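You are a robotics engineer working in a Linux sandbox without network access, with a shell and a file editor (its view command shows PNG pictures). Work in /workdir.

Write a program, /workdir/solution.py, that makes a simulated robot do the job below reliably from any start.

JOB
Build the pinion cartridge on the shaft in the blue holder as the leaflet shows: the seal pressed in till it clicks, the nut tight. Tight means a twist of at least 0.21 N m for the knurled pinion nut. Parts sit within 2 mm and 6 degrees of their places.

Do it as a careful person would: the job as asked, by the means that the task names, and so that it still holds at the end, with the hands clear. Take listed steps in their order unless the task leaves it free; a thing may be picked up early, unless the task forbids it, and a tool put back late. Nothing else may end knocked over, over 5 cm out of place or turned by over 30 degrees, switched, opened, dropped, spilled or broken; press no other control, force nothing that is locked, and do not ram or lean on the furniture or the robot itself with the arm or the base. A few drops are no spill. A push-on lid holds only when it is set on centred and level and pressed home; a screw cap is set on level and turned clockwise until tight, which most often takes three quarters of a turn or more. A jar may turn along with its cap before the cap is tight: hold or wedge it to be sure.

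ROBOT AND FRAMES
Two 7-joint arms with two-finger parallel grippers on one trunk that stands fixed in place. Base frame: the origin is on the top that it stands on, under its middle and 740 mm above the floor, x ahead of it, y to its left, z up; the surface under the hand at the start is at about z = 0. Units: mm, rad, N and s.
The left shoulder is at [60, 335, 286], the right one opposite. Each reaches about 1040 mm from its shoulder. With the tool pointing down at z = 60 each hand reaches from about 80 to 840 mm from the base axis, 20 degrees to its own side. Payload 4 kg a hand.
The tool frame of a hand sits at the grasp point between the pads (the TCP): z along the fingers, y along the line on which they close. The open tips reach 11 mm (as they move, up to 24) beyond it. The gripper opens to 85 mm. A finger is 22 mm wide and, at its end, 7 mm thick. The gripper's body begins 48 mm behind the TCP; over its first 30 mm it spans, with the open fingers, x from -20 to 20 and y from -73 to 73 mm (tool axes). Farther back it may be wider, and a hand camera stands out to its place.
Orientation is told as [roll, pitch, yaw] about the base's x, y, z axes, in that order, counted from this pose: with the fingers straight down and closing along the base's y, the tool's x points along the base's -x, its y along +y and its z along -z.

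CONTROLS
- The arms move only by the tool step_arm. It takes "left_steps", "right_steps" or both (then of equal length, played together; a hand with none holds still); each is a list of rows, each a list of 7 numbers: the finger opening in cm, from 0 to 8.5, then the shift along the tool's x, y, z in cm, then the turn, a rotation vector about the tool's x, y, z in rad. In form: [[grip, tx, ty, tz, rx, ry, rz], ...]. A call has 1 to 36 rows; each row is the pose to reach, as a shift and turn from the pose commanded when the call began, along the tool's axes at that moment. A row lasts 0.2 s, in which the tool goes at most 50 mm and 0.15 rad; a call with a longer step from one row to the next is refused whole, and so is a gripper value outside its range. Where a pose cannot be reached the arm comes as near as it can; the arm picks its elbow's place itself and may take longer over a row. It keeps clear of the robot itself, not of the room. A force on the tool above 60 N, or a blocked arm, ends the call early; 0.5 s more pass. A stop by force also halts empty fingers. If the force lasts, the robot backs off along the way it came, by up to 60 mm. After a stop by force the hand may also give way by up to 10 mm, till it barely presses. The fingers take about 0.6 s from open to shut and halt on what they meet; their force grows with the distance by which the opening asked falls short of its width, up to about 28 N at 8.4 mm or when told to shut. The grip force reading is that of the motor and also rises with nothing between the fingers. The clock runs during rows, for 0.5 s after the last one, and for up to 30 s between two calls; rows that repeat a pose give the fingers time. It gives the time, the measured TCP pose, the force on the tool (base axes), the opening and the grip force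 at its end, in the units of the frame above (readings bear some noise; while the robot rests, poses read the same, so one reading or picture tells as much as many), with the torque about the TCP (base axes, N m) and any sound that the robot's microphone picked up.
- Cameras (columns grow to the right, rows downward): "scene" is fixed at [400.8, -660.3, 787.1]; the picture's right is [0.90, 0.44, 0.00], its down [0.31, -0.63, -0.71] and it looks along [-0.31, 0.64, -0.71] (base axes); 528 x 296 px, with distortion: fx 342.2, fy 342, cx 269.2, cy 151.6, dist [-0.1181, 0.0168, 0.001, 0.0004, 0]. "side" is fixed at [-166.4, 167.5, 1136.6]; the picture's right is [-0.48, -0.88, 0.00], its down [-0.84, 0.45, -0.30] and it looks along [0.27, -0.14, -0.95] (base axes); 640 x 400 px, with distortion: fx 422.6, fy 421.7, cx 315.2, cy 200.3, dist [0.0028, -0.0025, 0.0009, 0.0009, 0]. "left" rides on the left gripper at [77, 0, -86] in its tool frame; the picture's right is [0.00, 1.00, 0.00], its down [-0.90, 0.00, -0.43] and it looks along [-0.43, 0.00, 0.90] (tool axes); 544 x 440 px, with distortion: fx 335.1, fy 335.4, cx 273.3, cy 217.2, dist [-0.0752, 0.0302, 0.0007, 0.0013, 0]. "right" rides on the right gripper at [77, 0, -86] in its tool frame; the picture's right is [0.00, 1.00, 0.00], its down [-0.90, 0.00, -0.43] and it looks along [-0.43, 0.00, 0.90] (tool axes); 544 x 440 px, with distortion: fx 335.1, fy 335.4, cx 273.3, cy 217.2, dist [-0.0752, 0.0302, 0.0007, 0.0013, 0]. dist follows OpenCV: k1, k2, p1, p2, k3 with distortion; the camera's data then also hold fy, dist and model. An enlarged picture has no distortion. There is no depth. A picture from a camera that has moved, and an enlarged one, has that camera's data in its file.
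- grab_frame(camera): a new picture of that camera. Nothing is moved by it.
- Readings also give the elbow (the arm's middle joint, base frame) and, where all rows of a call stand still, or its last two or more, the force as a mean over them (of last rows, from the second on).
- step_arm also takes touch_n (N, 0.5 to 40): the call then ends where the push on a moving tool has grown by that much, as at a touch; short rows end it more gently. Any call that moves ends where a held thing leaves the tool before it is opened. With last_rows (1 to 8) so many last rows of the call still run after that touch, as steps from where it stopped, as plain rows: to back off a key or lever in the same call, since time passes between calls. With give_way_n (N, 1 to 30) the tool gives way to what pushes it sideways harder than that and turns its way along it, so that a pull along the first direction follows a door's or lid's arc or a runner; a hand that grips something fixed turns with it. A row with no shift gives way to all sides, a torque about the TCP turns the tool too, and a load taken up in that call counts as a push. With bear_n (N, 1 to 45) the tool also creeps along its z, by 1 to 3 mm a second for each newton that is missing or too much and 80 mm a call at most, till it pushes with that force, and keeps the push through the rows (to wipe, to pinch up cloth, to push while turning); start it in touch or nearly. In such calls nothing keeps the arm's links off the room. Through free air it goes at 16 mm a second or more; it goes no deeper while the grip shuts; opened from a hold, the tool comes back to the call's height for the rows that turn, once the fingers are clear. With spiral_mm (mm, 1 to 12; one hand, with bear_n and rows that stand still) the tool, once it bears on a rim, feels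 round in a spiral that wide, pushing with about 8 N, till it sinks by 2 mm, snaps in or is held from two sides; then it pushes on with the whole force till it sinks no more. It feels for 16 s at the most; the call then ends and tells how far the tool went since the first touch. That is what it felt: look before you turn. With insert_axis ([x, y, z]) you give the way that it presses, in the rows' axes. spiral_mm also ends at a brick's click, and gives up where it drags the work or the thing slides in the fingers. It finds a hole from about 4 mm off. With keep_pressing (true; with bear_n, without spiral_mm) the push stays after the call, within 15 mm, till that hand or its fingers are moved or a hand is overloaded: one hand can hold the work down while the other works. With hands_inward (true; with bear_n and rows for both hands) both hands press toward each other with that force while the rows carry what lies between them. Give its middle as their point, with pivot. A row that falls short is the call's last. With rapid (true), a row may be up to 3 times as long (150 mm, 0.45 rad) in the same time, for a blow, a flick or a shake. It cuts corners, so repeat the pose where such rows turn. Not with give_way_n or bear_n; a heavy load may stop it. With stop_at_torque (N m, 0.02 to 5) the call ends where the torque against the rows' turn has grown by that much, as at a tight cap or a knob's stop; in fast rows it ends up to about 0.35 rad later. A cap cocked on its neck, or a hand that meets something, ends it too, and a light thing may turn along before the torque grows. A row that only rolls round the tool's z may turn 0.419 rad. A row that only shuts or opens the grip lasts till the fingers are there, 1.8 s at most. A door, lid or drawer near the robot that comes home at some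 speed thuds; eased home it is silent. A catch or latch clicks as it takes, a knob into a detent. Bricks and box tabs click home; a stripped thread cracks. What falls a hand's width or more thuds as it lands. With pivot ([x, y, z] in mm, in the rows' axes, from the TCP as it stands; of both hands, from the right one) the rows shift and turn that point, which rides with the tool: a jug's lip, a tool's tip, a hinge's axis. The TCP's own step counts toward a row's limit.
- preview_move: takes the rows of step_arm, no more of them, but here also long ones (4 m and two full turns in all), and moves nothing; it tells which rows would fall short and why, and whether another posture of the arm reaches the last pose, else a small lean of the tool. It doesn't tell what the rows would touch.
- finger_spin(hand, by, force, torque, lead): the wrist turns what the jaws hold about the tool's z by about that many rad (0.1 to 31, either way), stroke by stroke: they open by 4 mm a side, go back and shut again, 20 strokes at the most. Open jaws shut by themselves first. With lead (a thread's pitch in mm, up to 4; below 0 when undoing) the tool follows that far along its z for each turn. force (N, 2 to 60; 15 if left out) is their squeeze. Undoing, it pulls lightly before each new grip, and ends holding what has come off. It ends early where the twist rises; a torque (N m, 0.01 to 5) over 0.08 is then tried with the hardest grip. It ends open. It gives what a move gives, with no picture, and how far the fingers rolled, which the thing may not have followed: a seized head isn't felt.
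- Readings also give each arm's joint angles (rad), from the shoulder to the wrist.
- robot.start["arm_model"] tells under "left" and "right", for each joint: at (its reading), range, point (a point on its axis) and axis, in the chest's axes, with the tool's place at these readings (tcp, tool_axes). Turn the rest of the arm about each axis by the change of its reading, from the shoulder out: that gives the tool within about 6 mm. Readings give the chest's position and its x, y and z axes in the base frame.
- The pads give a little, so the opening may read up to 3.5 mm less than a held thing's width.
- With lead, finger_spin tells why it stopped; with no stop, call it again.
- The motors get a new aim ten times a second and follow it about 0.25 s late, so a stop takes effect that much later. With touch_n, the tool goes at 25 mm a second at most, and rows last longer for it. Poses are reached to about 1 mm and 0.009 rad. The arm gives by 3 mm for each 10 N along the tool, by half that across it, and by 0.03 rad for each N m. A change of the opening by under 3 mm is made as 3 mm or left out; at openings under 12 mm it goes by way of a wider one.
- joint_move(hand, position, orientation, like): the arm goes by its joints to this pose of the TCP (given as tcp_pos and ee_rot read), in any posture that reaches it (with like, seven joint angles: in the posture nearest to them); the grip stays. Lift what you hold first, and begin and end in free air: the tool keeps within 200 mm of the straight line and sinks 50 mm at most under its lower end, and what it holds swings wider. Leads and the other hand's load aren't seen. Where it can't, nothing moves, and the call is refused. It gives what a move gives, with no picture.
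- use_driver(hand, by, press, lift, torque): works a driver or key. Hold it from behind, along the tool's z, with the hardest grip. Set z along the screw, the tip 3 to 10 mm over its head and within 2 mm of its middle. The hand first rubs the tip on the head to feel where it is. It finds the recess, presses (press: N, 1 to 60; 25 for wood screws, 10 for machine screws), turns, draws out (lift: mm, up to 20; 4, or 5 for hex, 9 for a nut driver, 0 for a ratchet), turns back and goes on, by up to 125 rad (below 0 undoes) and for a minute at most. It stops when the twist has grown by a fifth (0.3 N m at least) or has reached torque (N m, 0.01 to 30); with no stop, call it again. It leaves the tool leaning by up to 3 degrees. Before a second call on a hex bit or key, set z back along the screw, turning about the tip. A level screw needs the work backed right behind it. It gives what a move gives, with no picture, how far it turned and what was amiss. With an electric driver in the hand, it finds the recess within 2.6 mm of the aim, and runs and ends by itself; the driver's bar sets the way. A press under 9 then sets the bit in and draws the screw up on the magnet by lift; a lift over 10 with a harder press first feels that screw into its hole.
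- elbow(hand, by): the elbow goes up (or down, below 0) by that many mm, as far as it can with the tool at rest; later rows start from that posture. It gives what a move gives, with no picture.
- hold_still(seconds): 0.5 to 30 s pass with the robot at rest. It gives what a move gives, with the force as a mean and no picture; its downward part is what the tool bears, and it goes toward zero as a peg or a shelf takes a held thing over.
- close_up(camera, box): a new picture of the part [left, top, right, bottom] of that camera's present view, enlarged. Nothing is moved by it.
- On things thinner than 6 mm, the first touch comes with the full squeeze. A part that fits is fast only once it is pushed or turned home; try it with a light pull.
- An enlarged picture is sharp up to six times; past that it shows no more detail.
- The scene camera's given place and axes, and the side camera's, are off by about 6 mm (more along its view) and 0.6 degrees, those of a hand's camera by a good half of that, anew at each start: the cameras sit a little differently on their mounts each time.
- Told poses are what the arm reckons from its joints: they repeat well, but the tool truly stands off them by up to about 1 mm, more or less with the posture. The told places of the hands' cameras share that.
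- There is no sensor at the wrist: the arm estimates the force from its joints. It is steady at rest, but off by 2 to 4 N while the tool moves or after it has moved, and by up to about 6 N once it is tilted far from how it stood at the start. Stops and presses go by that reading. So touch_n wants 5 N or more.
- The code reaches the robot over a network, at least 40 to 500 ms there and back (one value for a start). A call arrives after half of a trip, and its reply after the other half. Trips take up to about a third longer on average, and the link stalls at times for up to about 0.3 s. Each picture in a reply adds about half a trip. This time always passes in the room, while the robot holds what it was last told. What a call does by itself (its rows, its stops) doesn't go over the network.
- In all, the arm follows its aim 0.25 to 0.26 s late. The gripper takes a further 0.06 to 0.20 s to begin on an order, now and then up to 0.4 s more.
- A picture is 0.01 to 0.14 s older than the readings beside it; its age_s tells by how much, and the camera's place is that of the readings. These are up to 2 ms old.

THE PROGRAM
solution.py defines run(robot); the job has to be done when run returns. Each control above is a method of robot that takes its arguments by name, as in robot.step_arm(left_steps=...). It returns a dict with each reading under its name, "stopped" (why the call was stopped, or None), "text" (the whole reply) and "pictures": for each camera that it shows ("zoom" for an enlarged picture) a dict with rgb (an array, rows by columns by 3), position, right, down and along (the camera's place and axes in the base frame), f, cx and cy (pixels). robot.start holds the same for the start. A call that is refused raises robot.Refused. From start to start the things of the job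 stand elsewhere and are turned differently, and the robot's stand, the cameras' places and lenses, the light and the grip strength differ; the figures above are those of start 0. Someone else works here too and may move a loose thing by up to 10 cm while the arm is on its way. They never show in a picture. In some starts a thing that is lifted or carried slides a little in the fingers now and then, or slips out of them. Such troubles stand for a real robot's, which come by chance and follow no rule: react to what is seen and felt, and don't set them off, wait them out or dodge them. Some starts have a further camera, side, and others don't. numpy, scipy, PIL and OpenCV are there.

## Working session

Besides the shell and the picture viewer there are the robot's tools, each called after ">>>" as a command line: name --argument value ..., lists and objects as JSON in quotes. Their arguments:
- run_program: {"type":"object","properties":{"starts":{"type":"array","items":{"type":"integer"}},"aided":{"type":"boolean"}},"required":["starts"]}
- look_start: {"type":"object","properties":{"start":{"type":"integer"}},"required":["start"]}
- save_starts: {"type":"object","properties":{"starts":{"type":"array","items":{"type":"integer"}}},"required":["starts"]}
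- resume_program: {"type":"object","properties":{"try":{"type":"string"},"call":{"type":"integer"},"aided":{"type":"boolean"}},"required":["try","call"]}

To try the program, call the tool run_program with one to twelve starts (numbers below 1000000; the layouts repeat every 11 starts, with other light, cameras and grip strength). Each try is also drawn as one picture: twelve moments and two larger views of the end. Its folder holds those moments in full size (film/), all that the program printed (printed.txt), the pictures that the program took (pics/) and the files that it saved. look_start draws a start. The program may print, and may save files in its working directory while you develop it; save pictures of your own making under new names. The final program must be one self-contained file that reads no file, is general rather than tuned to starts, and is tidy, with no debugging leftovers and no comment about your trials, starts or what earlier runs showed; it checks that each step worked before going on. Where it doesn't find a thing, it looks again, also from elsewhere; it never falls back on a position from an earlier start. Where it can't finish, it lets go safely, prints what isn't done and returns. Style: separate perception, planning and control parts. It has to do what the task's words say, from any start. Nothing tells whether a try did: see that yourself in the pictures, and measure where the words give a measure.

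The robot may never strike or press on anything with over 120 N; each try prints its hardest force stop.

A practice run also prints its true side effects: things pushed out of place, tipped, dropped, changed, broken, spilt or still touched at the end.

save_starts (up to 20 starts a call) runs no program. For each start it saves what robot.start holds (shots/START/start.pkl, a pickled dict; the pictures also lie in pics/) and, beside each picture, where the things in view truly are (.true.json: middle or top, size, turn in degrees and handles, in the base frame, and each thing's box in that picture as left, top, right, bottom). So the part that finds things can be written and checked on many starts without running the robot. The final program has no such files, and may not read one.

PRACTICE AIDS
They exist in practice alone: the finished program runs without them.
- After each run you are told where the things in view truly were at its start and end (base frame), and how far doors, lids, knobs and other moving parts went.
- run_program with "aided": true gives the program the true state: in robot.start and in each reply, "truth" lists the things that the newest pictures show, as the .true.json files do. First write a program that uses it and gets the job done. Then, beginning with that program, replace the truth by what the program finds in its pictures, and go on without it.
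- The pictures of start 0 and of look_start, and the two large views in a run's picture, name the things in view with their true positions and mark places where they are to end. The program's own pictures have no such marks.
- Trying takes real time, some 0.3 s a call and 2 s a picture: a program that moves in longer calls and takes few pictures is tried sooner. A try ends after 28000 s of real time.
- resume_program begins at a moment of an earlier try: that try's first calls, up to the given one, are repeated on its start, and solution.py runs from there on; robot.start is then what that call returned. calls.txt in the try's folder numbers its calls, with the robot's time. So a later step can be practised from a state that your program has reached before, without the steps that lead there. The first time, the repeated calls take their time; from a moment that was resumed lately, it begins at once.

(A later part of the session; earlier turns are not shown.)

>>> run_program --starts '[178,179,180,182,184,185]' --aided true

```text
start 178: the program ran to its end; ended at 548 s after 211 calls; force stops 0; side effects: none; picture: runs/067_start178/film.png
truly, at the start (base frame, mm): brass depth shim middle [223.0, -292.0, 16.0], turned 81.0 degrees; large bearing cone middle [250.0, -22.0, 8.0], turned 69.0 degrees; large bearing cup middle [138.0, -144.0, 7.0], turned 74.0 degrees; black spacer sleeve middle [52.0, -219.0, 11.0], turned 116.0 degrees; red bearing cage middle [-5.0, -131.0, 30.0], turned 99.0 degrees; small bearing cup middle [113.0, 74.0, 6.0], turned 93.0 degrees; small bearing cone middle [163.0, 234.0, 8.0], turned 112.0 degrees; black oil slinger middle [233.0, -230.0, 16.0], turned 81.0 degrees; splined drive flange middle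 [-16.0, 129.0, 13.0], turned 100.0 degrees; pinion washer middle [241.0, -173.0, 17.0], turned 81.0 degrees; green oil seal middle [222.0, 143.0, 6.0], turned 98.0 degrees; knurled pinion nut middle [315.0, 121.0, 8.0], turned 66.0 degrees
truly, at the end (base frame, mm): brass depth shim middle [223.0, -292.0, 16.0], turned 81.0 degrees; large bearing cone middle [250.0, -22.0, 8.0], turned 69.0 degrees; large bearing cup middle [138.0, -144.0, 7.0], turned 74.0 degrees; black spacer sleeve middle [52.0, -219.0, 11.0], turned 116.0 degrees; red bearing cage middle [-5.0, -131.0, 30.0], turned 99.0 degrees; small bearing cup middle [113.0, 74.0, 6.0], turned 93.0 degrees; small bearing cone middle [163.0, 234.0, 8.0], turned 112.0 degrees; black oil slinger middle [233.0, -230.0, 16.0], turned 81.0 degrees; splined drive flange middle [2.0, 91.0, 13.0], turned 88.0 degrees; pinion washer middle [241.0, -173.0, 17.0], turned 81.0 degrees; green oil seal middle [222.0, 143.0, 6.0], turned 98.0 degrees; knurled pinion nut middle [295.0, 80.0, 8.0], turned -87.0 degrees; pinion shaft middle [120.0, -20.0, 70.0], turned 90.0 degrees; shim board middle [233.0, -230.0, 8.0], turned 81.0 degrees
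Trying to recover: it is no longer where it was.

start 179: the program ran to its end; ended at 417 s after 156 calls; force stops 0; side effects: none; picture: runs/067_start179/film.png
truly, at the start (base frame, mm): brass depth shim middle [315.0, -193.0, 16.0], turned 83.0 degrees; large bearing cone middle [323.0, 5.0, 8.0], turned 78.0 degrees; large bearing cup middle [90.0, -76.0, 7.0], turned 118.0 degrees; black spacer sleeve middle [147.0, -293.0, 11.0], turned 117.0 degrees; red bearing cage middle [101.0, -188.0, 30.0], turned 96.0 degrees; small bearing cup middle [202.0, 110.0, 6.0], turned 106.0 degrees; small bearing cone middle [124.0, 195.0, 8.0], turned 96.0 degrees; black oil slinger middle [323.0, -131.0, 16.0], turned 83.0 degrees; splined drive flange middle [9.0, 193.0, 13.0], turned 113.0 degrees; pinion washer middle [330.0, -74.0, 17.0], turned 83.0 degrees; green oil seal middle [285.0, 208.0, 6.0], turned 95.0 degrees; knurled pinion nut middle [283.0, 274.0, 8.0], turned 104.0 degrees; shim board middle [323.0, -131.0, 8.0], turned 83.0 degrees; pinion shaft middle [170.0, 30.0, 70.0], turned 90.0 degrees
truly, at the end (base frame, mm): brass depth shim middle [315.0, -193.0, 16.0], turned 83.0 degrees; large bearing cone middle [323.0, 5.0, 8.0], turned 78.0 degrees; large bearing cup middle [90.0, -76.0, 7.0], turned 118.0 degrees; black spacer sleeve middle [147.0, -293.0, 11.0], turned 117.0 degrees; red bearing cage middle [101.0, -188.0, 30.0], turned 96.0 degrees; small bearing cup middle [202.0, 110.0, 6.0], turned 106.0 degrees; small bearing cone middle [124.0, 195.0, 8.0], turned 96.0 degrees; black oil slinger middle [323.0, -131.0, 16.0], turned 83.0 degrees; splined drive flange middle [43.0, 172.0, 13.0], turned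 115.0 degrees; pinion washer middle [330.0, -74.0, 17.0], turned 83.0 degrees; green oil seal middle [280.0, 200.0, 6.0], turned 95.0 degrees; knurled pinion nut middle [283.0, 274.0, 8.0], turned 104.0 degrees; pinion shaft middle [170.0, 30.0, 70.0], turned 90.0 degrees; shim board middle [323.0, -131.0, 8.0], turned 83.0 degrees

start 180: the program ran to its end; ended at 462 s after 208 calls; force stops 0; side effects: none; picture: runs/067_start180/film.png
truly, at the start (base frame, mm): brass depth shim middle [57.0, -105.0, 16.0], turned -88.0 degrees; large bearing cone middle [140.0, -233.0, 8.0], turned -102.0 degrees; large bearing cup middle [246.0, -100.0, 7.0], turned -108.0 degrees; black spacer sleeve middle [271.0, 12.0, 11.0], turned -52.0 degrees; red bearing cage middle [241.0, -213.0, 30.0], turned -89.0 degrees; small bearing cup middle [246.0, -427.0, 6.0], turned -59.0 degrees; small bearing cone middle [140.0, -547.0, 8.0], turned -82.0 degrees; black oil slinger middle [59.0, -167.0, 16.0], turned -88.0 degrees; splined drive flange middle [228.0, -523.0, 13.0], turned -82.0 degrees; pinion washer middle [61.0, -225.0, 17.0], turned -88.0 degrees; green oil seal middle [62.0, -436.0, 6.0], turned -59.0 degrees; knurled pinion nut middle [11.0, -598.0, 8.0], turned -126.0 degrees; pinion leaflet middle [458.0, -408.0, 133.0], turned -77.0 degrees; pinion shaft middle [180.0, -330.0, 70.0], turned -90.0 degrees
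truly, at the end (base frame, mm): brass depth shim middle [57.0, -105.0, 16.0], turned -88.0 degrees; large bearing cone middle [161.0, -65.0, 8.0], turned -164.0 degrees; large bearing cup middle [246.0, -100.0, 7.0], turned -108.0 degrees; black spacer sleeve middle [271.0, 12.0, 11.0], turned -52.0 degrees; red bearing cage middle [241.0, -213.0, 30.0], turned -89.0 degrees; small bearing cup middle [246.0, -427.0, 6.0], turned -59.0 degrees; small bearing cone middle [120.0, -546.0, 8.0], turned 59.0 degrees; black oil slinger middle [59.0, -167.0, 16.0], turned -88.0 degrees; splined drive flange middle [228.0, -523.0, 13.0], turned -82.0 degrees; pinion washer middle [61.0, -225.0, 17.0], turned -88.0 degrees; green oil seal middle [62.0, -436.0, 6.0], turned -59.0 degrees; knurled pinion nut middle [11.0, -598.0, 8.0], turned -126.0 degrees; pinion shaft middle [180.0, -330.0, 70.0], turned -90.0 degrees; white tray middle [305.0, 285.0, 13.0], turned -90.0 degrees; pinion leaflet middle [458.0, -408.0, 133.0], turned -77.0 degrees; shim board middle [59.0, -167.0, 8.0], turned -88.0 degrees

start 182: the program ran to its end; ended at 429 s after 180 calls; force stops 0; side effects: none; picture: runs/067_start182/film.png
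truly, at the start (base frame, mm): brass depth shim middle [274.0, -258.0, 16.0], turned 82.0 degrees; large bearing cone middle [175.0, -83.0, 8.0], turned 83.0 degrees; large bearing cup middle [193.0, -181.0, 7.0], turned 99.0 degrees; black spacer sleeve middle [12.0, -257.0, 11.0], turned 80.0 degrees; red bearing cage middle [58.0, -151.0, 30.0], turned 73.0 degrees; small bearing cup middle [236.0, 33.0, 6.0], turned 104.0 degrees; small bearing cone middle [165.0, 270.0, 8.0], turned 104.0 degrees; black oil slinger middle [283.0, -196.0, 16.0], turned 82.0 degrees; splined drive flange middle [75.0, 185.0, 13.0], turned 90.0 degrees; pinion washer middle [291.0, -139.0, 17.0], turned 82.0 degrees; green oil seal middle [188.0, 194.0, 6.0], turned 86.0 degrees; knurled pinion nut middle [152.0, 333.0, 8.0], turned 86.0 degrees
truly, at the end (base frame, mm): brass depth shim middle [274.0, -258.0, 16.0], turned 82.0 degrees; large bearing cone middle [236.0, -29.0, 8.0], turned 29.0 degrees; large bearing cup middle [193.0, -181.0, 7.0], turned 99.0 degrees; black spacer sleeve middle [12.0, -257.0, 11.0], turned 80.0 degrees; red bearing cage middle [58.0, -151.0, 30.0], turned 73.0 degrees; small bearing cup middle [236.0, 33.0, 6.0], turned 104.0 degrees; small bearing cone middle [165.0, 270.0, 8.0], turned 104.0 degrees; black oil slinger middle [283.0, -196.0, 16.0], turned 82.0 degrees; splined drive flange middle [34.0, 150.0, 13.0], turned -44.0 degrees; pinion washer middle [291.0, -139.0, 17.0], turned 82.0 degrees; green oil seal middle [188.0, 194.0, 6.0], turned 86.0 degrees; knurled pinion nut middle [152.0, 333.0, 8.0], turned 86.0 degrees; pinion shaft middle [120.0, 30.0, 70.0], turned 90.0 degrees; shim board middle [283.0, -196.0, 8.0],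 turned 82.0 degrees; pinion leaflet middle [-209.0, -33.0, 133.0], turned 96.0 degrees

start 184: the program ran to its end; ended at 389 s after 175 calls; force stops 0; side effects: none; picture: runs/067_start184/film.png
truly, at the start (base frame, mm): brass depth shim middle [294.0, -203.0, 16.0], turned 86.0 degrees; large bearing cone middle [284.0, 15.0, 8.0], turned 93.0 degrees; large bearing cup middle [185.0, -135.0, 7.0], turned 78.0 degrees; black spacer sleeve middle [277.0, -264.0, 11.0], turned 100.0 degrees; red bearing cage middle [20.0, -148.0, 30.0], turned 107.0 degrees; small bearing cup middle [113.0, 160.0, 6.0], turned 115.0 degrees; small bearing cone middle [181.0, 285.0, 8.0], turned 121.0 degrees; black oil slinger middle [298.0, -142.0, 16.0], turned 86.0 degrees; splined drive flange middle [14.0, 99.0, 13.0], turned 56.0 degrees; pinion washer middle [302.0, -84.0, 17.0], turned 86.0 degrees; green oil seal middle [231.0, 89.0, 6.0], turned 88.0 degrees; knurled pinion nut middle [315.0, 205.0, 8.0], turned 98.0 degrees; shim board middle [298.0, -142.0, 8.0], turned 86.0 degrees; pinion shaft middle [120.0, 30.0, 70.0], turned 90.0 degrees
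truly, at the end (base frame, mm): brass depth shim middle [294.0, -203.0, 16.0], turned 86.0 degrees; large bearing cone middle [284.0, 15.0, 8.0], turned 93.0 degrees; large bearing cup middle [185.0, -135.0, 7.0], turned 78.0 degrees; black spacer sleeve middle [277.0, -264.0, 11.0], turned 100.0 degrees; red bearing cage middle [20.0, -148.0, 30.0], turned 107.0 degrees; small bearing cup middle [113.0, 160.0, 6.0], turned 115.0 degrees; small bearing cone middle [159.0, 287.0, 8.0], turned -36.0 degrees; black oil slinger middle [298.0, -142.0, 16.0], turned 86.0 degrees; splined drive flange middle [229.0, 205.0, 13.0], turned -18.0 degrees; pinion washer middle [302.0, -84.0, 17.0], turned 86.0 degrees; green oil seal middle [231.0, 89.0, 6.0], turned 88.0 degrees; knurled pinion nut middle [315.0, 205.0, 8.0], turned 98.0 degrees; pinion shaft middle [120.0, 30.0, 70.0], turned 90.0 degrees; shim board middle [298.0, -142.0, 8.0], turned 86.0 degrees; bolt bin middle [450.0, 755.0, 420.0], turned 0.0 degrees

start 185: the program ran to its end; ended at 397 s after 176 calls; force stops 0; side effects: none; picture: runs/067_start185/film.png
truly, at the start (base frame, mm): brass depth shim middle [266.0, -231.0, 16.0], turned 76.0 degrees; large bearing cone middle [169.0, -152.0, 8.0], turned 120.0 degrees; large bearing cup middle [31.0, -109.0, 7.0], turned 89.0 degrees; black spacer sleeve middle [170.0, -234.0, 11.0], turned 68.0 degrees; red bearing cage middle [26.0, -227.0, 30.0], turned 92.0 degrees; small bearing cup middle [235.0, 0.0, 6.0], turned 102.0 degrees; small bearing cone middle [55.0, 201.0, 8.0], turned 99.0 degrees; black oil slinger middle [281.0, -171.0, 16.0], turned 76.0 degrees; splined drive flange middle [13.0, 117.0,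 13.0], turned 118.0 degrees; pinion washer middle [294.0, -114.0, 17.0], turned 76.0 degrees; green oil seal middle [254.0, 167.0, 6.0], turned 104.0 degrees; knurled pinion nut middle [175.0, 161.0, 8.0], turned 93.0 degrees; shim board middle [281.0, -171.0, 8.0], turned 76.0 degrees
truly, at the end (base frame, mm): brass depth shim middle [266.0, -231.0, 16.0], turned 76.0 degrees; large bearing cone middle [169.0, -152.0, 8.0], turned 120.0 degrees; large bearing cup middle [31.0, -109.0, 7.0], turned 89.0 degrees; black spacer sleeve middle [170.0, -234.0, 11.0], turned 68.0 degrees; red bearing cage middle [26.0, -227.0, 30.0], turned 92.0 degrees; small bearing cup middle [235.0, 0.0, 6.0], turned 102.0 degrees; small bearing cone middle [55.0, 201.0, 8.0], turned 99.0 degrees; black oil slinger middle [281.0, -171.0, 16.0], turned 76.0 degrees; splined drive flange middle [120.0, 97.0, 13.0], turned 52.0 degrees; pinion washer middle [294.0, -114.0, 17.0], turned 76.0 degrees; green oil seal middle [263.0, 142.0, 6.0], turned -136.0 degrees; knurled pinion nut middle [175.0, 161.0, 8.0], turned 93.0 degrees; pinion shaft middle [120.0, -20.0, 70.0], turned 90.0 degrees; shim board middle [281.0, -171.0, 8.0], turned 76.0 degrees; pinion leaflet middle [-179.0, -46.0, 133.0], turned 89.0 degrees; bolt bin middle [450.0, 705.0, 420.0], turned 0.0 degrees
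```

```bash
cd /workdir; for s in 178 179 180 182 184 185; do echo "=== $s"; grep -A1 -E "^(CASE|RESULT|TROUBLE|doubtful|RELAY|DRAG)|examine " runs/067_start$s/log.txt | grep -E "^(CASE|RESULT|TROUBLE|doubtful|RELAY|DRAG)|truth" ; grep -E "^examined|^settle" runs/067_start$s/log.txt; done
```

```text
=== 178
CASE drive flange inv 77
    truth 86 [[0.0, 133.0, 13.0], -70.0, 180, [0.0, 25.0]]
    truth 112 [[20.0, 139.0, 13.0], 88.0, 0, [0.0, 25.0]]
TROUBLE recover it is no longer where it was 
    truth 126 [[2.0, 91.0, 13.0], 88.0, 0, [0.0, 25.0]]
RESULT drive flange inv True 143 [2.0, 91.0, 13.0] 0
CASE nut side 159
doubtful nut [304.52, 84.94, -0.0] 0.675
    truth 172 [[307.0, 84.0, 16.0], -120.0, 90, [-4.0, 36.0]]
    truth 194 [[296.0, 79.0, 8.0], -87.0, 0, [0.0, 16.0]]
RESULT nut side True 211 [295.0, 80.0, 8.0] 0
settle 0.349 0.785 0.0 [-4.66, 129.69, 0.0]
settle 0.175 1.117 0.0 [-4.66, 129.69, 0.0]
examined 112 None [0.51, 133.42, -0.47] 0.835
settle 0.175 1.117 0.0 [-4.66, 129.69, 0.0]
examined 0.0 None [20.73, 138.75, -0.24] 0.725
examined 0.0 None [2.79, 91.71, 0.2] 0.736
settle 2.618 0.785 0.031 [295.34, 79.69, 0.0]
examined 75 2.618 [303.91, 84.7, 0.0] 0.758
settle 1.92 -0.785 0.0 [295.34, 79.69, 0.0]
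examined 0.0 None [295.02, 79.11, 0.04] 0.985
=== 179
CASE drive flange far 57
    truth 67 [[17.0, 182.0, 13.0], -155.0, 180, [0.0, 25.0]]
    truth 96 [[43.0, 172.0, 13.0], 115.0, 0, [0.0, 25.0]]
RESULT drive flange far True 112 [43.0, 172.0, 13.0] 0
TROUBLE laying oil seal the oil seal slipped out of the fingers
CASE oil seal side 136
    truth 140 [[281.0, 200.0, 6.0], 95.0, 0, [0.0, 13.0]]
RESULT oil seal side True 156 [280.0, 200.0, 6.0] 0
settle -0.349 1.117 2.393 [19.9, 179.75, 0.0]
examined 112 None [18.25, 181.58, -0.49] 0.974
settle -0.349 1.117 2.393 [19.9, 179.75, 0.0]
examined 0.0 None [43.48, 171.54, -1.43] 0.78
settle -1.222 0.785 0.0 [269.9, 179.75, 0.0]
examined 0.0 None [280.71, 198.41, -0.42] 0.972
=== 180
CASE large bearing cone far 64
    truth 77 [[178.0, -51.0, 8.0], -80.0, 180, [0.0, 16.0]]
    truth 104 [[160.0, -66.0, 8.0], -164.0, 0, [0.0, 16.0]]
RESULT large bearing cone far True 120 [161.0, -65.0, 8.0] 0
CASE small bearing cone far 138
    truth 169 [[113.0, -532.0, 8.0], -133.0, 180, [0.0, 15.0]]
    truth 192 [[120.0, -547.0, 8.0], 59.0, 0, [0.0, 15.0]]
RESULT small bearing cone far True 208 [120.0, -546.0, 8.0] 0
settle 1.047 1.117 1.634 [156.06, -81.13, 0.0]
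examined 112 None [179.86, -52.07, 0.38] 1.061
settle 1.047 1.117 1.68 [156.06, -81.13, 0.0]
examined 0.0 None [159.21, -66.98, -1.18] 0.93
settle 0.873 1.117 2.382 [106.06, -556.13, 0.0]
examined 112 None [113.35, -532.18, -2.53] 0.908
settle -0.524 1.117 2.601 [105.23, -530.14, 0.0]
examined 0.0 None [120.03, -546.66, -2.08] 0.97
=== 182
CASE drive flange side 53
    truth 62 [[34.0, 151.0, 13.0], -44.0, 0, [0.0, 25.0]]
RESULT drive flange side True 78 [34.0, 150.0, 13.0] 0
TROUBLE laying large bearing cone the fingers closed to 32 mm, which is not its width
CASE large bearing cone inv 126
    truth 135 [[176.0, -97.0, 8.0], 48.0, 180, [0.0, 16.0]]
    truth 163 [[236.0, -28.0, 8.0], 29.0, 0, [0.0, 16.0]]
RESULT large bearing cone inv True 180 [236.0, -29.0, 8.0] 0
settle 0.0 0.785 0.0 [95.83, 154.34, 0.0]
examined 0.0 None [34.98, 150.42, -1.64] 0.742
settle 0.698 1.117 0.947 [145.83, -120.66, 0.0]
examined 112 None [176.91, -96.69, 1.49] 1.055
settle 1.047 1.117 2.747 [220.66, -44.98, 0.0]
examined 0.0 None [236.19, -28.58, -0.33] 0.934
=== 184
CASE small bearing cone side 58
    truth 70 [[158.0, 287.0, 8.0], -35.0, 0, [0.0, 15.0]]
RESULT small bearing cone side True 87 [159.0, 287.0, 8.0] 0
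CASE drive flange inv 124
    truth 134 [[221.0, 230.0, 13.0], -75.0, 180, [0.0, 25.0]]
    truth 159 [[230.0, 204.0, 13.0], -18.0, 0, [0.0, 25.0]]
RESULT drive flange inv True 175 [229.0, 205.0, 13.0] 0
settle -1.222 0.785 0.0 [170.65, 254.4, 0.0]
examined 0.0 None [158.55, 285.82, -0.65] 0.874
settle -3.142 0.785 0.014 [220.65, 204.4, 0.0]
settle -1.047 1.117 2.385 [220.65, 229.4, 0.0]
examined 112 None [220.28, 228.45, -0.27] 1.061
settle -1.047 1.117 2.385 [220.65, 229.4, 0.0]
examined 0.0 None [229.64, 203.36, -0.76] 0.747
=== 185
TROUBLE laying oil seal the fingers closed to 43 mm, which is not its width
CASE oil seal inv 63
    truth 72 [[263.0, 141.0, 6.0], -137.0, 0, [0.0, 13.0]]
RESULT oil seal inv True 88 [263.0, 142.0, 6.0] 0
CASE drive flange far 125
    truth 134 [[89.0, 115.0, 13.0], -92.0, 180, [0.0, 25.0]]
    truth 159 [[119.0, 97.0, 13.0], 52.0, 0, [0.0, 25.0]]
RESULT drive flange far True 176 [120.0, 97.0, 13.0] 0
settle -1.745 0.785 0.419 [244.59, 105.07, 0.0]
examined 0.0 None [262.41, 141.37, 0.03] 0.967
settle 0.0 1.117 0.344 [68.71, 104.94, 0.0]
examined 112 None [87.26, 115.05, -0.19] 1.021
settle -0.349 1.117 2.364 [93.71, 104.94, 0.0]
examined 0.0 None [118.97, 96.98, -0.63] 0.753
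```

```bash
cd /workdir && python3 build.py && python3 lint.py; diff solution.py old/solution_066.py; cat src/control.py src/plan.py | grep -v '# dbg$'
```

```text
unused top run
unused function run
2046 lines
268,269c268,269
<               outline=((15, 1), (15, 17), (28, 17), (28, 25)), band=(17, 25), slant=51,
<               underside=((11.1, 25), (14, 25), (27.8, 8)))
---
>               outline=((18, 0), (18, 15), (28, 15), (28, 25)), band=(15, 25), slant=56,
>               underside=((10.45, 25), (16, 25), (27.75, 10)))
from plan import *
from parts import *


TOUCH = 6.0


class Trouble(Exception):
    """A step did not work out; the caller may try it another way."""


class Refusal(Trouble):
    """The robot did not accept a call."""


class Dropped(Trouble):
    """The held part has left the fingers."""


class Arm:
    """Moves one hand in the base frame and keeps its latest readings."""

    def __init__(self, robot, planner, hand):
        self.robot, self.planner, self.hand = robot, planner, hand
        self.reading = robot.start
        self.aim, self.aim_axes = self.tcp, self.axes
        self.opening = min(self.width, 85.0)
        self.part = None
        self.lean = 0.0
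        self.sounds = ''

    @property
    def tcp(self):
        return np.array(self.reading[self.hand + '_tcp_pos'], float)

    @property
    def axes(self):
        return from_rpy(self.reading[self.hand + '_ee_rot'])

    @property
    def width(self):
        return self.reading[self.hand + '_gripper_width']

    @property
    def force(self):
        return np.array(self.reading[self.hand + '_ft_force'], float)

    def holds(self, part):
        """Whether something keeps the fingers from closing; a soft part lets them close, but not without force."""
        if part.soft:
            return self.reading[self.hand + '_grip_force'] > 0.9
        return self.width > part.width - part.squeeze + 4

    def call(self, control, **arguments):
        try:
            self.reading = getattr(self.robot, control)(**arguments)
        except self.robot.Refused as refusal:
            raise Refusal(f'{control} was refused: {refusal}') from None
        for hand in HANDS:
            self.planner.posture[hand] = np.array(self.reading[hand + '_joint angles'])
        self.sounds += self.reading.get('heard') or ''
        stopped = self.reading['stopped']
        if self.part and ('left the tool' in (stopped or '') or not self.holds(self.part)):
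            self.aim, self.aim_axes = self.tcp, self.axes
            raise Dropped(f'the {self.part.name} slipped out of the fingers')
        return stopped

    def rows(self, poses):
        back = self.aim_axes.T
        return [[float(v) for v in (self.opening / 10, *(back @ (tcp - self.aim) / 10), *rotvec(back @ axes))]
                for tcp, axes in poses]

    def follow(self, poses, **options):
        """Run through the poses, one a row; returns why it stopped early, or None."""
        stopped = self.call('step_arm', **{self.hand + '_steps': self.rows(poses)}, **options)
        if stopped or 'bear_n' in options or np.linalg.norm(self.tcp - poses[-1][0]) > 3:
            line = poses[-1][0] - self.aim
            line = unit(line) if np.linalg.norm(line) > 0.5 else UP
            reached = self.aim + line * (line @ (self.tcp - self.aim))
            self.aim = reached if np.linalg.norm(reached - self.tcp) < 1.5 else self.tcp
            if np.linalg.norm(rotvec(self.aim_axes.T @ self.axes)) > 0.015:
                self.aim_axes = self.axes
        else:
            self.aim, self.aim_axes = poses[-1]
        return stopped

    def line(self, tcp, axes=None, speed=150.0, spin=0.6, eased=False):
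        """Poses along the straight line to a pose, at speed mm/s and spin rad/s; eased, they start and end softly."""
        turn = np.zeros(3) if axes is None else rotvec(axes @ self.aim_axes.T)
        count = max(np.linalg.norm(tcp - self.aim) / speed, np.linalg.norm(turn) / spin) / 0.2
        shares = np.linspace(0, 1, int(np.clip(np.ceil(1.5 * count + 3 if eased else count), 1, 36)) + 1)[1:]
        return [(self.aim + (tcp - self.aim) * share, rot(turn * share) @ self.aim_axes)
                for share in (shares ** 2 * (3 - 2 * shares) if eased else shares)]

    def move(self, tcp, axes=None, speed=150.0, spin=0.6):
        """A straight move through free air."""
        stopped = self.follow(self.line(tcp, axes, speed, spin, eased=self.part is not None))
        if stopped or np.linalg.norm(self.tcp - tcp) > 6:
            raise Trouble(f'the {self.hand} hand did not get to its aim: {stopped}')

    def rise(self, height, speed=120.0):
        """Go straight up to this height, or as far as the arm can."""
        for _ in range(3):
            poses = self.line(np.append(self.aim[:2], height), speed=speed, eased=self.part is not None)
            if height < self.aim[2] + 1 or not self.follow(poses):
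                return

    def feel(self, tcp, speed=12.0):
        """Go slowly toward a point; returns whether something was touched on the way."""
        return self.follow(self.line(tcp, speed=speed), touch_n=TOUCH) is not None

    def descend(self, tcp, height):
        """Feel down toward a point; returns whether the tool got below this height without meeting anything."""
        free = self.force[2]
        # The force reading may jump as the arm moves; at a real touch, the push is still there when the arm rests.
        for speed in (22, 12, 8, 8):
            if not self.feel(tcp, speed) or self.tcp[2] < height:
                return True
            if self.force[2] - free > TOUCH / 2:
                break
        return False

    def wind(self, height, size):
        """Feel down to this height in small circles, so that a close fit finds its way before it catches."""
        shares, top = np.linspace(0, 1, 37)[1:], self.aim
        radii = size * np.minimum(1, 9 * np.minimum(shares, 1 - shares))
        angles = 9 * np.pi * shares
        shifts = np.stack([radii * np.cos(angles), radii * np.sin(angles), shares * (height - top[2])], 1)
        self.follow([(top + shift, self.aim_axes) for shift in shifts], touch_n=TOUCH)

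    def bear(self, force, poses=None):
        """Push straight down with this force, while standing still or running through the poses."""
        self.follow(poses or [(self.aim, self.aim_axes)] * 8, bear_n=force, insert_axis=(-UP @ self.aim_axes).tolist())

    def arc(self, centre, angles):
        """Poses turned by these angles about the upright through centre."""
        return [(centre + turn @ (self.aim - centre), turn @ self.aim_axes) for turn in rot(np.outer(angles, UP))]

    def stirring(self, centre, size, turn=0.0):
        """Poses that circle by up to size mm and rock about the upright through centre, and turn on by turn rad."""
        shares = np.linspace(0, 1, 17)[1:]
        angles = 2 * np.pi * shares
        shifts = size * np.sin(angles / 2)[:, None] * np.stack([np.cos(2 * angles), np.sin(2 * angles), 0 * angles], 1)
        poses = self.arc(centre, 0.13 * size * np.sin(angles) + turn * shares)
        return [(tcp + shift, axes) for (tcp, axes), shift in zip(poses, shifts)]

    def grip(self, opening):
        if abs(opening - self.opening) > 0.5:
            self.opening = float(np.clip(opening, 0, 85))
            self.follow([(self.aim, self.aim_axes)] * 2)

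    def grasp(self, part, lean):
        """Close the fingers on a part, and check that they have it."""
        self.grip(part.width - part.squeeze)
        if not (self.holds(part) and (part.soft or -4 < self.width - part.width < 1.5)):
            raise Trouble(f'the fingers closed to {self.width:.0f} mm, which is not its width')
        self.part, self.lean = part, lean

    def release(self):
        """Open the fingers just clear of the held part."""
        part, self.part = self.part, None
        self.grip(part.opening)

    def spin(self, angle, torque):
        """Turn a nut on with the wrist; returns how far the fingers rolled and whether the torque was reached."""
        stopped = self.call('finger_spin', hand=self.hand, by=angle, force=20, torque=torque, lead=NUT_PITCH) or ''
        self.aim, self.aim_axes, self.opening = self.tcp, self.axes, self.width
        return abs(self.reading['fingers rolled']), 'twist' in stopped

    def glide(self, posture):
        """Take the tool in rows along the path that it has when the joints go straight to this posture."""
        start = self.planner.posture[self.hand]
        path = np.linspace(start, posture, int(np.abs(posture - start).sum() / 0.045) + 2)
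        poses = list(zip(*self.planner.arms[self.hand].forward(path)[2:]))
        for first in range(0, len(poses), 36):
            if self.follow(poses[first:first + 36]) or np.linalg.norm(self.tcp - poses[:first + 36][-1][0]) > 6:
                raise Trouble(f'the {self.hand} arm fell short on its way')

    def swing(self, posture, halvings=2):
        """Go by the joints to this posture; close by the robot's own body, where that is refused, go in rows."""
        _, _, tcp, axes = self.planner.arms[self.hand].forward(posture)
        try:
            stopped = self.call('joint_move', hand=self.hand, position=tcp[0].tolist(),
                                orientation=to_rpy(axes[0]).tolist(), like=posture.tolist())
        except Refusal:
            start = self.planner.posture[self.hand]
            if (posture * start)[1::4].min() > 0.03:
                return self.glide(posture)
            if not halvings:
                raise
            # Rows cannot take the shoulder or the wrist through its straight position, so that stretch is cut off.
            self.swing((start + posture) / 2, halvings - 1)
            return self.swing(posture, halvings - 1)
        self.aim, self.aim_axes = (self.tcp, self.axes) if stopped else (tcp[0], axes[0])
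        if stopped or np.linalg.norm(self.tcp - tcp[0]) > 6:
            raise Trouble(f'the {self.hand} arm was stopped on its way: {stopped}')

    def travel(self, posture):
        """Find a clear way to the posture and take it."""
        planner = self.planner
        if np.abs(posture - planner.posture[self.hand]).max() < 0.004:
            return
        shape = hand_balls(self.width, self.part and (self.part.radius, max(self.part.hold, 0)))
        legs = planner.route(self.hand, posture, shape, np.vstack([planner.things, planner.tower]))
        if legs is None:
            raise Trouble(f'no clear way for the {self.hand} arm')
        for leg in legs:
            self.swing(leg)
from dataclasses import dataclass, replace
from scipy.sparse.csgraph import dijkstra
from kin import *

# Balls (x, y, z, radius) in the tool frame that enclose the wrist, the gripper's body and its cameras.
HAND_BALLS = np.array([
    (0, 0, -310, 52), (0, 0, -265, 46), (0, 0, -220, 45), (0, 0, -175, 45), (0, 0, -135, 42),
    (0, 0, -105, 38), (0, 0, -72, 24), (64, -30, -148, 24), (64, 0, -148, 26), (64, 30, -148, 24),
    (85, 0, -97, 21), (58, 0, -112, 14), (-40, 0, -100, 30)], float)
# The trunk as upright posts (x, y, radius, bottom, top) and its leaning mast as balls.
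TRUNK_POSTS = np.array([(0, 0, 52, 0, 65), (0, 0, 34, 0, 104), (44, 0, 30, 76, 104), (-42, 0, 30, 76, 104),
                        (-85, 0, 38, 76, 120)], float)
# The column under each shoulder; the robot keeps a wider berth of its front.
COLUMN_POSTS = np.array([(0, 0, 48, 0, 290), (8, 0, 51, 0, 290)], float)
MAST_BALLS = np.vstack([np.linspace((0, 0, 110, 27), (-161, 0, 715, 30), 20), (-114, 0, 818, 95)])
NO_POSTS = np.zeros((0, 5))


def hand_balls(opening, load=None):
    """The hand with its fingers at this opening, and a load (radius, depth below the tips) if any."""
    half, tip = opening / 2, tip_reach(opening)
    finger = np.array([(0, 26 + half / 2, -62, 24), (0, half + 13, tip - 46, 19)] + [
        (x, half + y, tip - z, r) for x, y, z, r in
        ((-5, 5, 20, 9), (5, 5, 20, 9), (-6.5, 3.5, 6, 6), (6.5, 3.5, 6, 6))])
    balls = [HAND_BALLS, finger, finger * [1, -1, 1, 1]]
    if load is not None:
        radius, depth = load
        balls.append([((radius - 8) * np.cos(a), (radius - 8) * np.sin(a), tip + depth - 6, 10)
                      for a in np.arange(10) * np.pi / 5])
    return np.vstack(balls)


def parked(roll):
    """Postures with the hand well above the bench, facing all ways."""
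    shapes = ((0.15, 1.65, 1.34), (-0.1, 1.45, 1.79), (0.35, 1.3, 1.49), (-0.15, 0.9, 1.9), (0.15, 0.4, 0.5))
    return np.array([(turn, a, 0, b, 0, c, np.clip(roll, -2.6, 2.6))
                     for turn in np.radians(np.arange(-160, 161, 20)) for a, b, c in shapes])


def post_gap(points, posts):
    """Distance of points (..., 3) from each upright post."""
    across = np.hypot(points[..., None, 0] - posts[:, 0], points[..., None, 1] - posts[:, 1]) - posts[:, 2]
    along = np.maximum(posts[:, 3] - points[..., None, 2], points[..., None, 2] - posts[:, 4])
    return np.hypot(np.maximum(across, 0), np.maximum(along, 0)) + np.minimum(np.maximum(across, along), 0)


def ball_gap(points, balls):
    square = (points ** 2).sum(-1)[..., None] - 2 * points @ balls[:, :3].T + (balls[:, :3] ** 2).sum(1)
    return np.sqrt(np.maximum(square, 0)) - balls[:, 3]


def checked_chain(lengths, passes):
    """The shortest chain from node 0 to node 1 whose joins all pass, or None; a join is tested when it is wanted."""
    checked = set()
    for _ in range(400):
        total, before = dijkstra(lengths, indices=0, return_predecessors=True)
        if np.isinf(total[1]):
            break
        chain = [1]
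        while chain[0]:
            chain.insert(0, before[chain[0]])
        for a, b in zip(chain, chain[1:]):
            if (a, b) not in checked and not passes(a, b):
                lengths[a, b] = lengths[b, a] = np.inf
                break
            checked.add((a, b))
        else:
            return chain
    return None


@dataclass
class Stance:
    """A way for one hand to do something: the tool's place and axes and the arm's posture at each waypoint."""
    hand: str
    yaw: float
    lean: float
    points: np.ndarray
    turns: np.ndarray
    postures: np.ndarray
    cost: float


class Planner:
    """Chooses postures and joint paths that keep clear of the robot, the work and the room."""

    def __init__(self, start):
        self.arms = {h: Kinematics(start['arm_model'][h], start['chest position']) for h in HANDS}
        self.posture = {h: np.array(start[h + '_joint angles']) for h in HANDS}
        self.fixed_posts = np.vstack([TRUNK_POSTS] + [
            COLUMN_POSTS + (*kin.shoulder[:2], 0, 0, 0) for kin in self.arms.values()])
        self.random = np.random.default_rng(0)
        self.things = NO_POSTS
        self.tower = NO_POSTS
        self.whim = 0.0          # weight of chance in the choice of stances, raised to try a step another way
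        self.missed = []         # postures to which no way was found
        self.floor = 140.0
        self.strip = np.array([0., 300.])
        self.room = np.array([[-60., -450.], [480., 450.]])
        for hand in HANDS:
            centres, radii = self.balls(hand, self.posture[hand], hand_balls(85))
            self.allow(centres[0, :, :2] - radii[:, None] - 30)
            self.allow(centres[0, :, :2] + radii[:, None] + 30)

    def allow(self, points):
        """Widen the floor area within which the arms may move."""
        points = np.vstack([self.room, points])
        self.room = np.array([points.min(0), points.max(0)])

    def admit(self, foot, radius):
        """Let the hands get at a part wherever it has come to lie, with more room the more tries have failed."""
        reach = max(radius, 25) + 10 * self.whim
        self.strip = np.array([min(self.strip[0], foot[0] - reach), max(self.strip[1], foot[0] + reach)])

    def balls(self, hand, q, shape):
        places, _, tcp, axes = self.arms[hand].forward(q)
        share = np.linspace(0, 1, 7)[:, None]
        upper = places[:, 1, None] + share * (places[:, 3] - places[:, 1])[:, None]
        fore = places[:, 3, None] + share[1:-1] * (places[:, 5] - places[:, 3])[:, None]
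        tool = tcp[:, None] + shape[:, :3] @ axes.transpose(0, 2, 1)
        radii = np.concatenate([[56, 52, 47, 47, 47, 47, 56, 50, 45, 45, 45, 48], shape[:, 3]])
        return np.concatenate([upper, fore, tool], 1), radii

    def body(self, hand, q):
        centres, radii = self.balls(hand, q, hand_balls(85))
        return np.column_stack([centres.reshape(-1, 3), np.tile(radii, len(centres))])

    def gap(self, hand, q, shape, posts, others=None, table=False):
        """Least clearance of each posture; others are further balls, such as the other arm."""
        centres, radii = self.balls(hand, q, shape)
        other = self.arms[HANDS[hand == 'left']]
        balls = np.vstack([MAST_BALLS, (*other.shoulder, 58)] + ([] if others is None else [others]))
        gaps = np.minimum(ball_gap(centres, balls).min(-1), (self.room[1] - centres[..., :2]).min(-1))
        gaps = np.minimum(gaps, (centres[..., :2] - self.room[0]).min(-1))
        # The leaflet's stand may rise beyond the parts, on either side of the bench.
        beyond = np.maximum(centres[..., 0] - self.strip[1], self.strip[0] - centres[..., 0])
        gaps = np.minimum(gaps, np.maximum(0.45 * centres[..., 2] - 0.89 * beyond, centres[..., 2] - 270))
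        low = slice(7, None)
        gaps[:, low] = np.minimum(gaps[:, low], post_gap(centres[:, low], np.vstack([self.fixed_posts, posts])).min(-1))
        own = np.linalg.norm(centres[:, 12:, None] - centres[:, None, :5], axis=-1) - radii[:5]
        gaps[:, 12:] = np.minimum(gaps[:, 12:], own.min(-1))
        if table:
            gaps = np.minimum(gaps, centres[..., 2] - self.floor)
        return (gaps - radii).min(1)

    def sight_gap(self, hand, eye, spots):
        """By how much the lines of sight from this hand's camera to the spots clear the robot and the shaft."""
        idle = HANDS[hand == 'left']
        lines = eye + np.linspace(0.1, 0.97, 12)[:, None] * (spots - eye)[..., None, :]
        posts = post_gap(lines, np.vstack([self.fixed_posts, self.tower]))
        balls = ball_gap(lines, np.vstack([self.body(idle, self.posture[idle]), MAST_BALLS]))
        return np.concatenate([posts, balls], -1).min((-2, -1))

    def stances(self, hand, yaws, leans, waypoints, shape, posts, penalty=None):
        """Workable stances, cheapest first; waypoints(axes, leans) gives the TCP's places and the tool's axes."""
        kin = self.arms[hand]
        yaws, leans = (a.ravel() for a in np.meshgrid(yaws, leans))
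        axes = rot(yaws[:, None] * UP) @ TOOL_DOWN @ rot(leans[:, None] * [0, 1, 0])
        points, turns = waypoints(axes[:, None], leans[:, None])
        turns = np.broadcast_to(turns, points.shape + (3,))
        extra = self.whim * self.random.random(len(yaws)) + (0 if penalty is None else penalty(leans))
        pick, swivel, wrist = (a.ravel() for a in np.meshgrid(
            np.arange(len(yaws)), np.radians([0, -20, 20, -45, 45]), [0, 1]))
        reach = np.linalg.norm(points - kin.hand * turns[..., 2] - kin.shoulder, axis=-1)
        within = ((reach > 235) & (reach < kin.upper + kin.fore + 5)).all(1)[pick]
        if not within.any():
            return []
        pick, swivel = pick[within], swivel[within]
        q = kin.seeds(points[pick, 0], turns[pick, 0], swivel, wrist[within])
        keep = kin.slack(q) > -0.03
        pick, q, cost = pick[keep], q[keep, None], (extra[pick] + 1.2 * np.abs(swivel))[keep]
        gap = np.full(len(pick), np.inf)
        for k in range(points.shape[1]):
            if not len(pick):
                return []
            step, miss = kin.solve(q[:, -1], points[pick, k], turns[pick, k], 6)
            gap = np.minimum(gap, self.gap(hand, step, shape, posts))
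            keep = (miss < 0.5) & (kin.slack(step) > 0.03) & (step[:, 3] > 0.25) & (gap > 2)
            q = np.concatenate([q, step[:, None]], 1)[keep]
            pick, cost, gap = pick[keep], cost[keep], gap[keep]
        q = q[:, 1:]
        cost = (cost + 8 * np.maximum(0.25 - kin.slack(q).min(1), 0) + 4 * np.maximum(0.7 - q[:, :, 3].min(1), 0)
                + 3 * np.maximum(1 - gap / 20, 0) ** 2 + 2 * np.maximum(0.25 - np.abs(q[:, :, 1::4]).min((1, 2)), 0)
                + 0.7 * (q[:, 0, 5] < 0))
        return [Stance(hand, yaws[pick[i]], leans[pick[i]], points[pick[i]], turns[pick[i]], q[i], cost[i])
                for i in np.argsort(cost)]

    @staticmethod
    def travel(a, b):
        change = np.abs(np.asarray(a) - b)
        return 0.3 * change.max(-1) + 0.15 * change.sum(-1)

    def misses(self, stance):
        return sum(np.abs(stance.postures[0] - posture).max() < 0.2 for posture in self.missed)

    def effort(self, stance):
        """The stance's own cost together with that of the way to it."""
        return stance.cost + 0.35 * self.travel(stance.postures[0], self.posture[stance.hand]) + 6 * self.misses(stance)

    def route(self, hand, goal, shape, posts):
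        """Postures whose straight joins lead clear from the present posture to the goal, or None."""
        kin, start = self.arms[hand], self.posture[hand]
        idle = HANDS[hand == 'left']
        others = self.body(idle, self.posture[idle])

        def gap(q):
            return self.gap(hand, q, shape, posts, others, table=True)
        ends = np.array([start, goal])
        end_gaps = gap(ends)

        def passes(a, b, margin):
            line = np.linspace(a, b, int(np.abs(a - b).max() / 0.04) + 2)
            away = np.abs(line[:, None] - ends).max(-1)
            return (gap(line) >= np.minimum(margin, (end_gaps - 3 + 60 * away).min(1))).all()
        _, _, tcp, axes = kin.forward(ends)
        raised = np.vstack([kin.solve(ends, tcp + rise * UP, axes, 6)[0] for rise in (50, 110, 200)])
        for margin, count in ((25, 0), (25, 150), (12, 500)):
            drawn = start + self.random.random((count, 1)) * (goal - start)
            drawn += self.random.normal(0, 1, (count, 7)) * self.random.uniform(0.1, 0.7, (count, 1))
            nodes = np.vstack([raised, drawn, parked(ends[:, 6].mean())[:count]])
            nodes = np.vstack([ends, nodes[(kin.slack(nodes) > 0.06) & (nodes[:, 3] > 0.25) & (gap(nodes) > margin)]])
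            lengths = self.travel(nodes[:, None], nodes) + 0.2
            chain = checked_chain(lengths, lambda a, b: passes(nodes[a], nodes[b], margin))
            if chain:
                return self.split(hand, nodes[chain])
        return None

    def split(self, hand, nodes):
        """Cut the joins until the tool stays near the straight line between the ends of each."""
        legs = []
        for a, b in zip(nodes, nodes[1:]):
            tcp = self.arms[hand].forward(np.linspace(a, b, 11))[2]
            bulge = np.linalg.norm(tcp - np.linspace(tcp[0], tcp[-1], 11), axis=1).max()
            direct = bulge < 140 and tcp[:, 2].min() > min(tcp[0, 2], tcp[-1, 2]) - 30
            legs += [b] if direct else self.split(hand, [a, (a + b) / 2, b])
        return legs

    def rests(self, hand, busy):
        """Resting postures of a hand that leave room for the other arm's postures, best first."""
        others = self.body(HANDS[hand == 'left'], busy)
        now = self.posture[hand]
        q = np.vstack([now, parked(now[6])])
        centres, radii = self.balls(hand, q, hand_balls(85))
        apart = (ball_gap(centres[:, 2:], others).min(-1) - radii[2:]).min(1)
        clear = self.gap(hand, q, hand_balls(85), np.vstack([self.things, self.tower]), table=True)
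        clear[0] = np.inf
        inward = np.maximum(1 - centres[:, -1, 1] / self.arms[hand].shoulder[1], 0)
        cost = self.travel(q, now) + 6 * np.maximum(1 - apart / 110, 0) ** 2
        cost[1:] += 0.5 + inward[1:] + (centres[1:, -1, 2] > 800)
        return [q[i] for i in np.argsort(cost) if apart[i] > 12 and clear[i] > 20]
```

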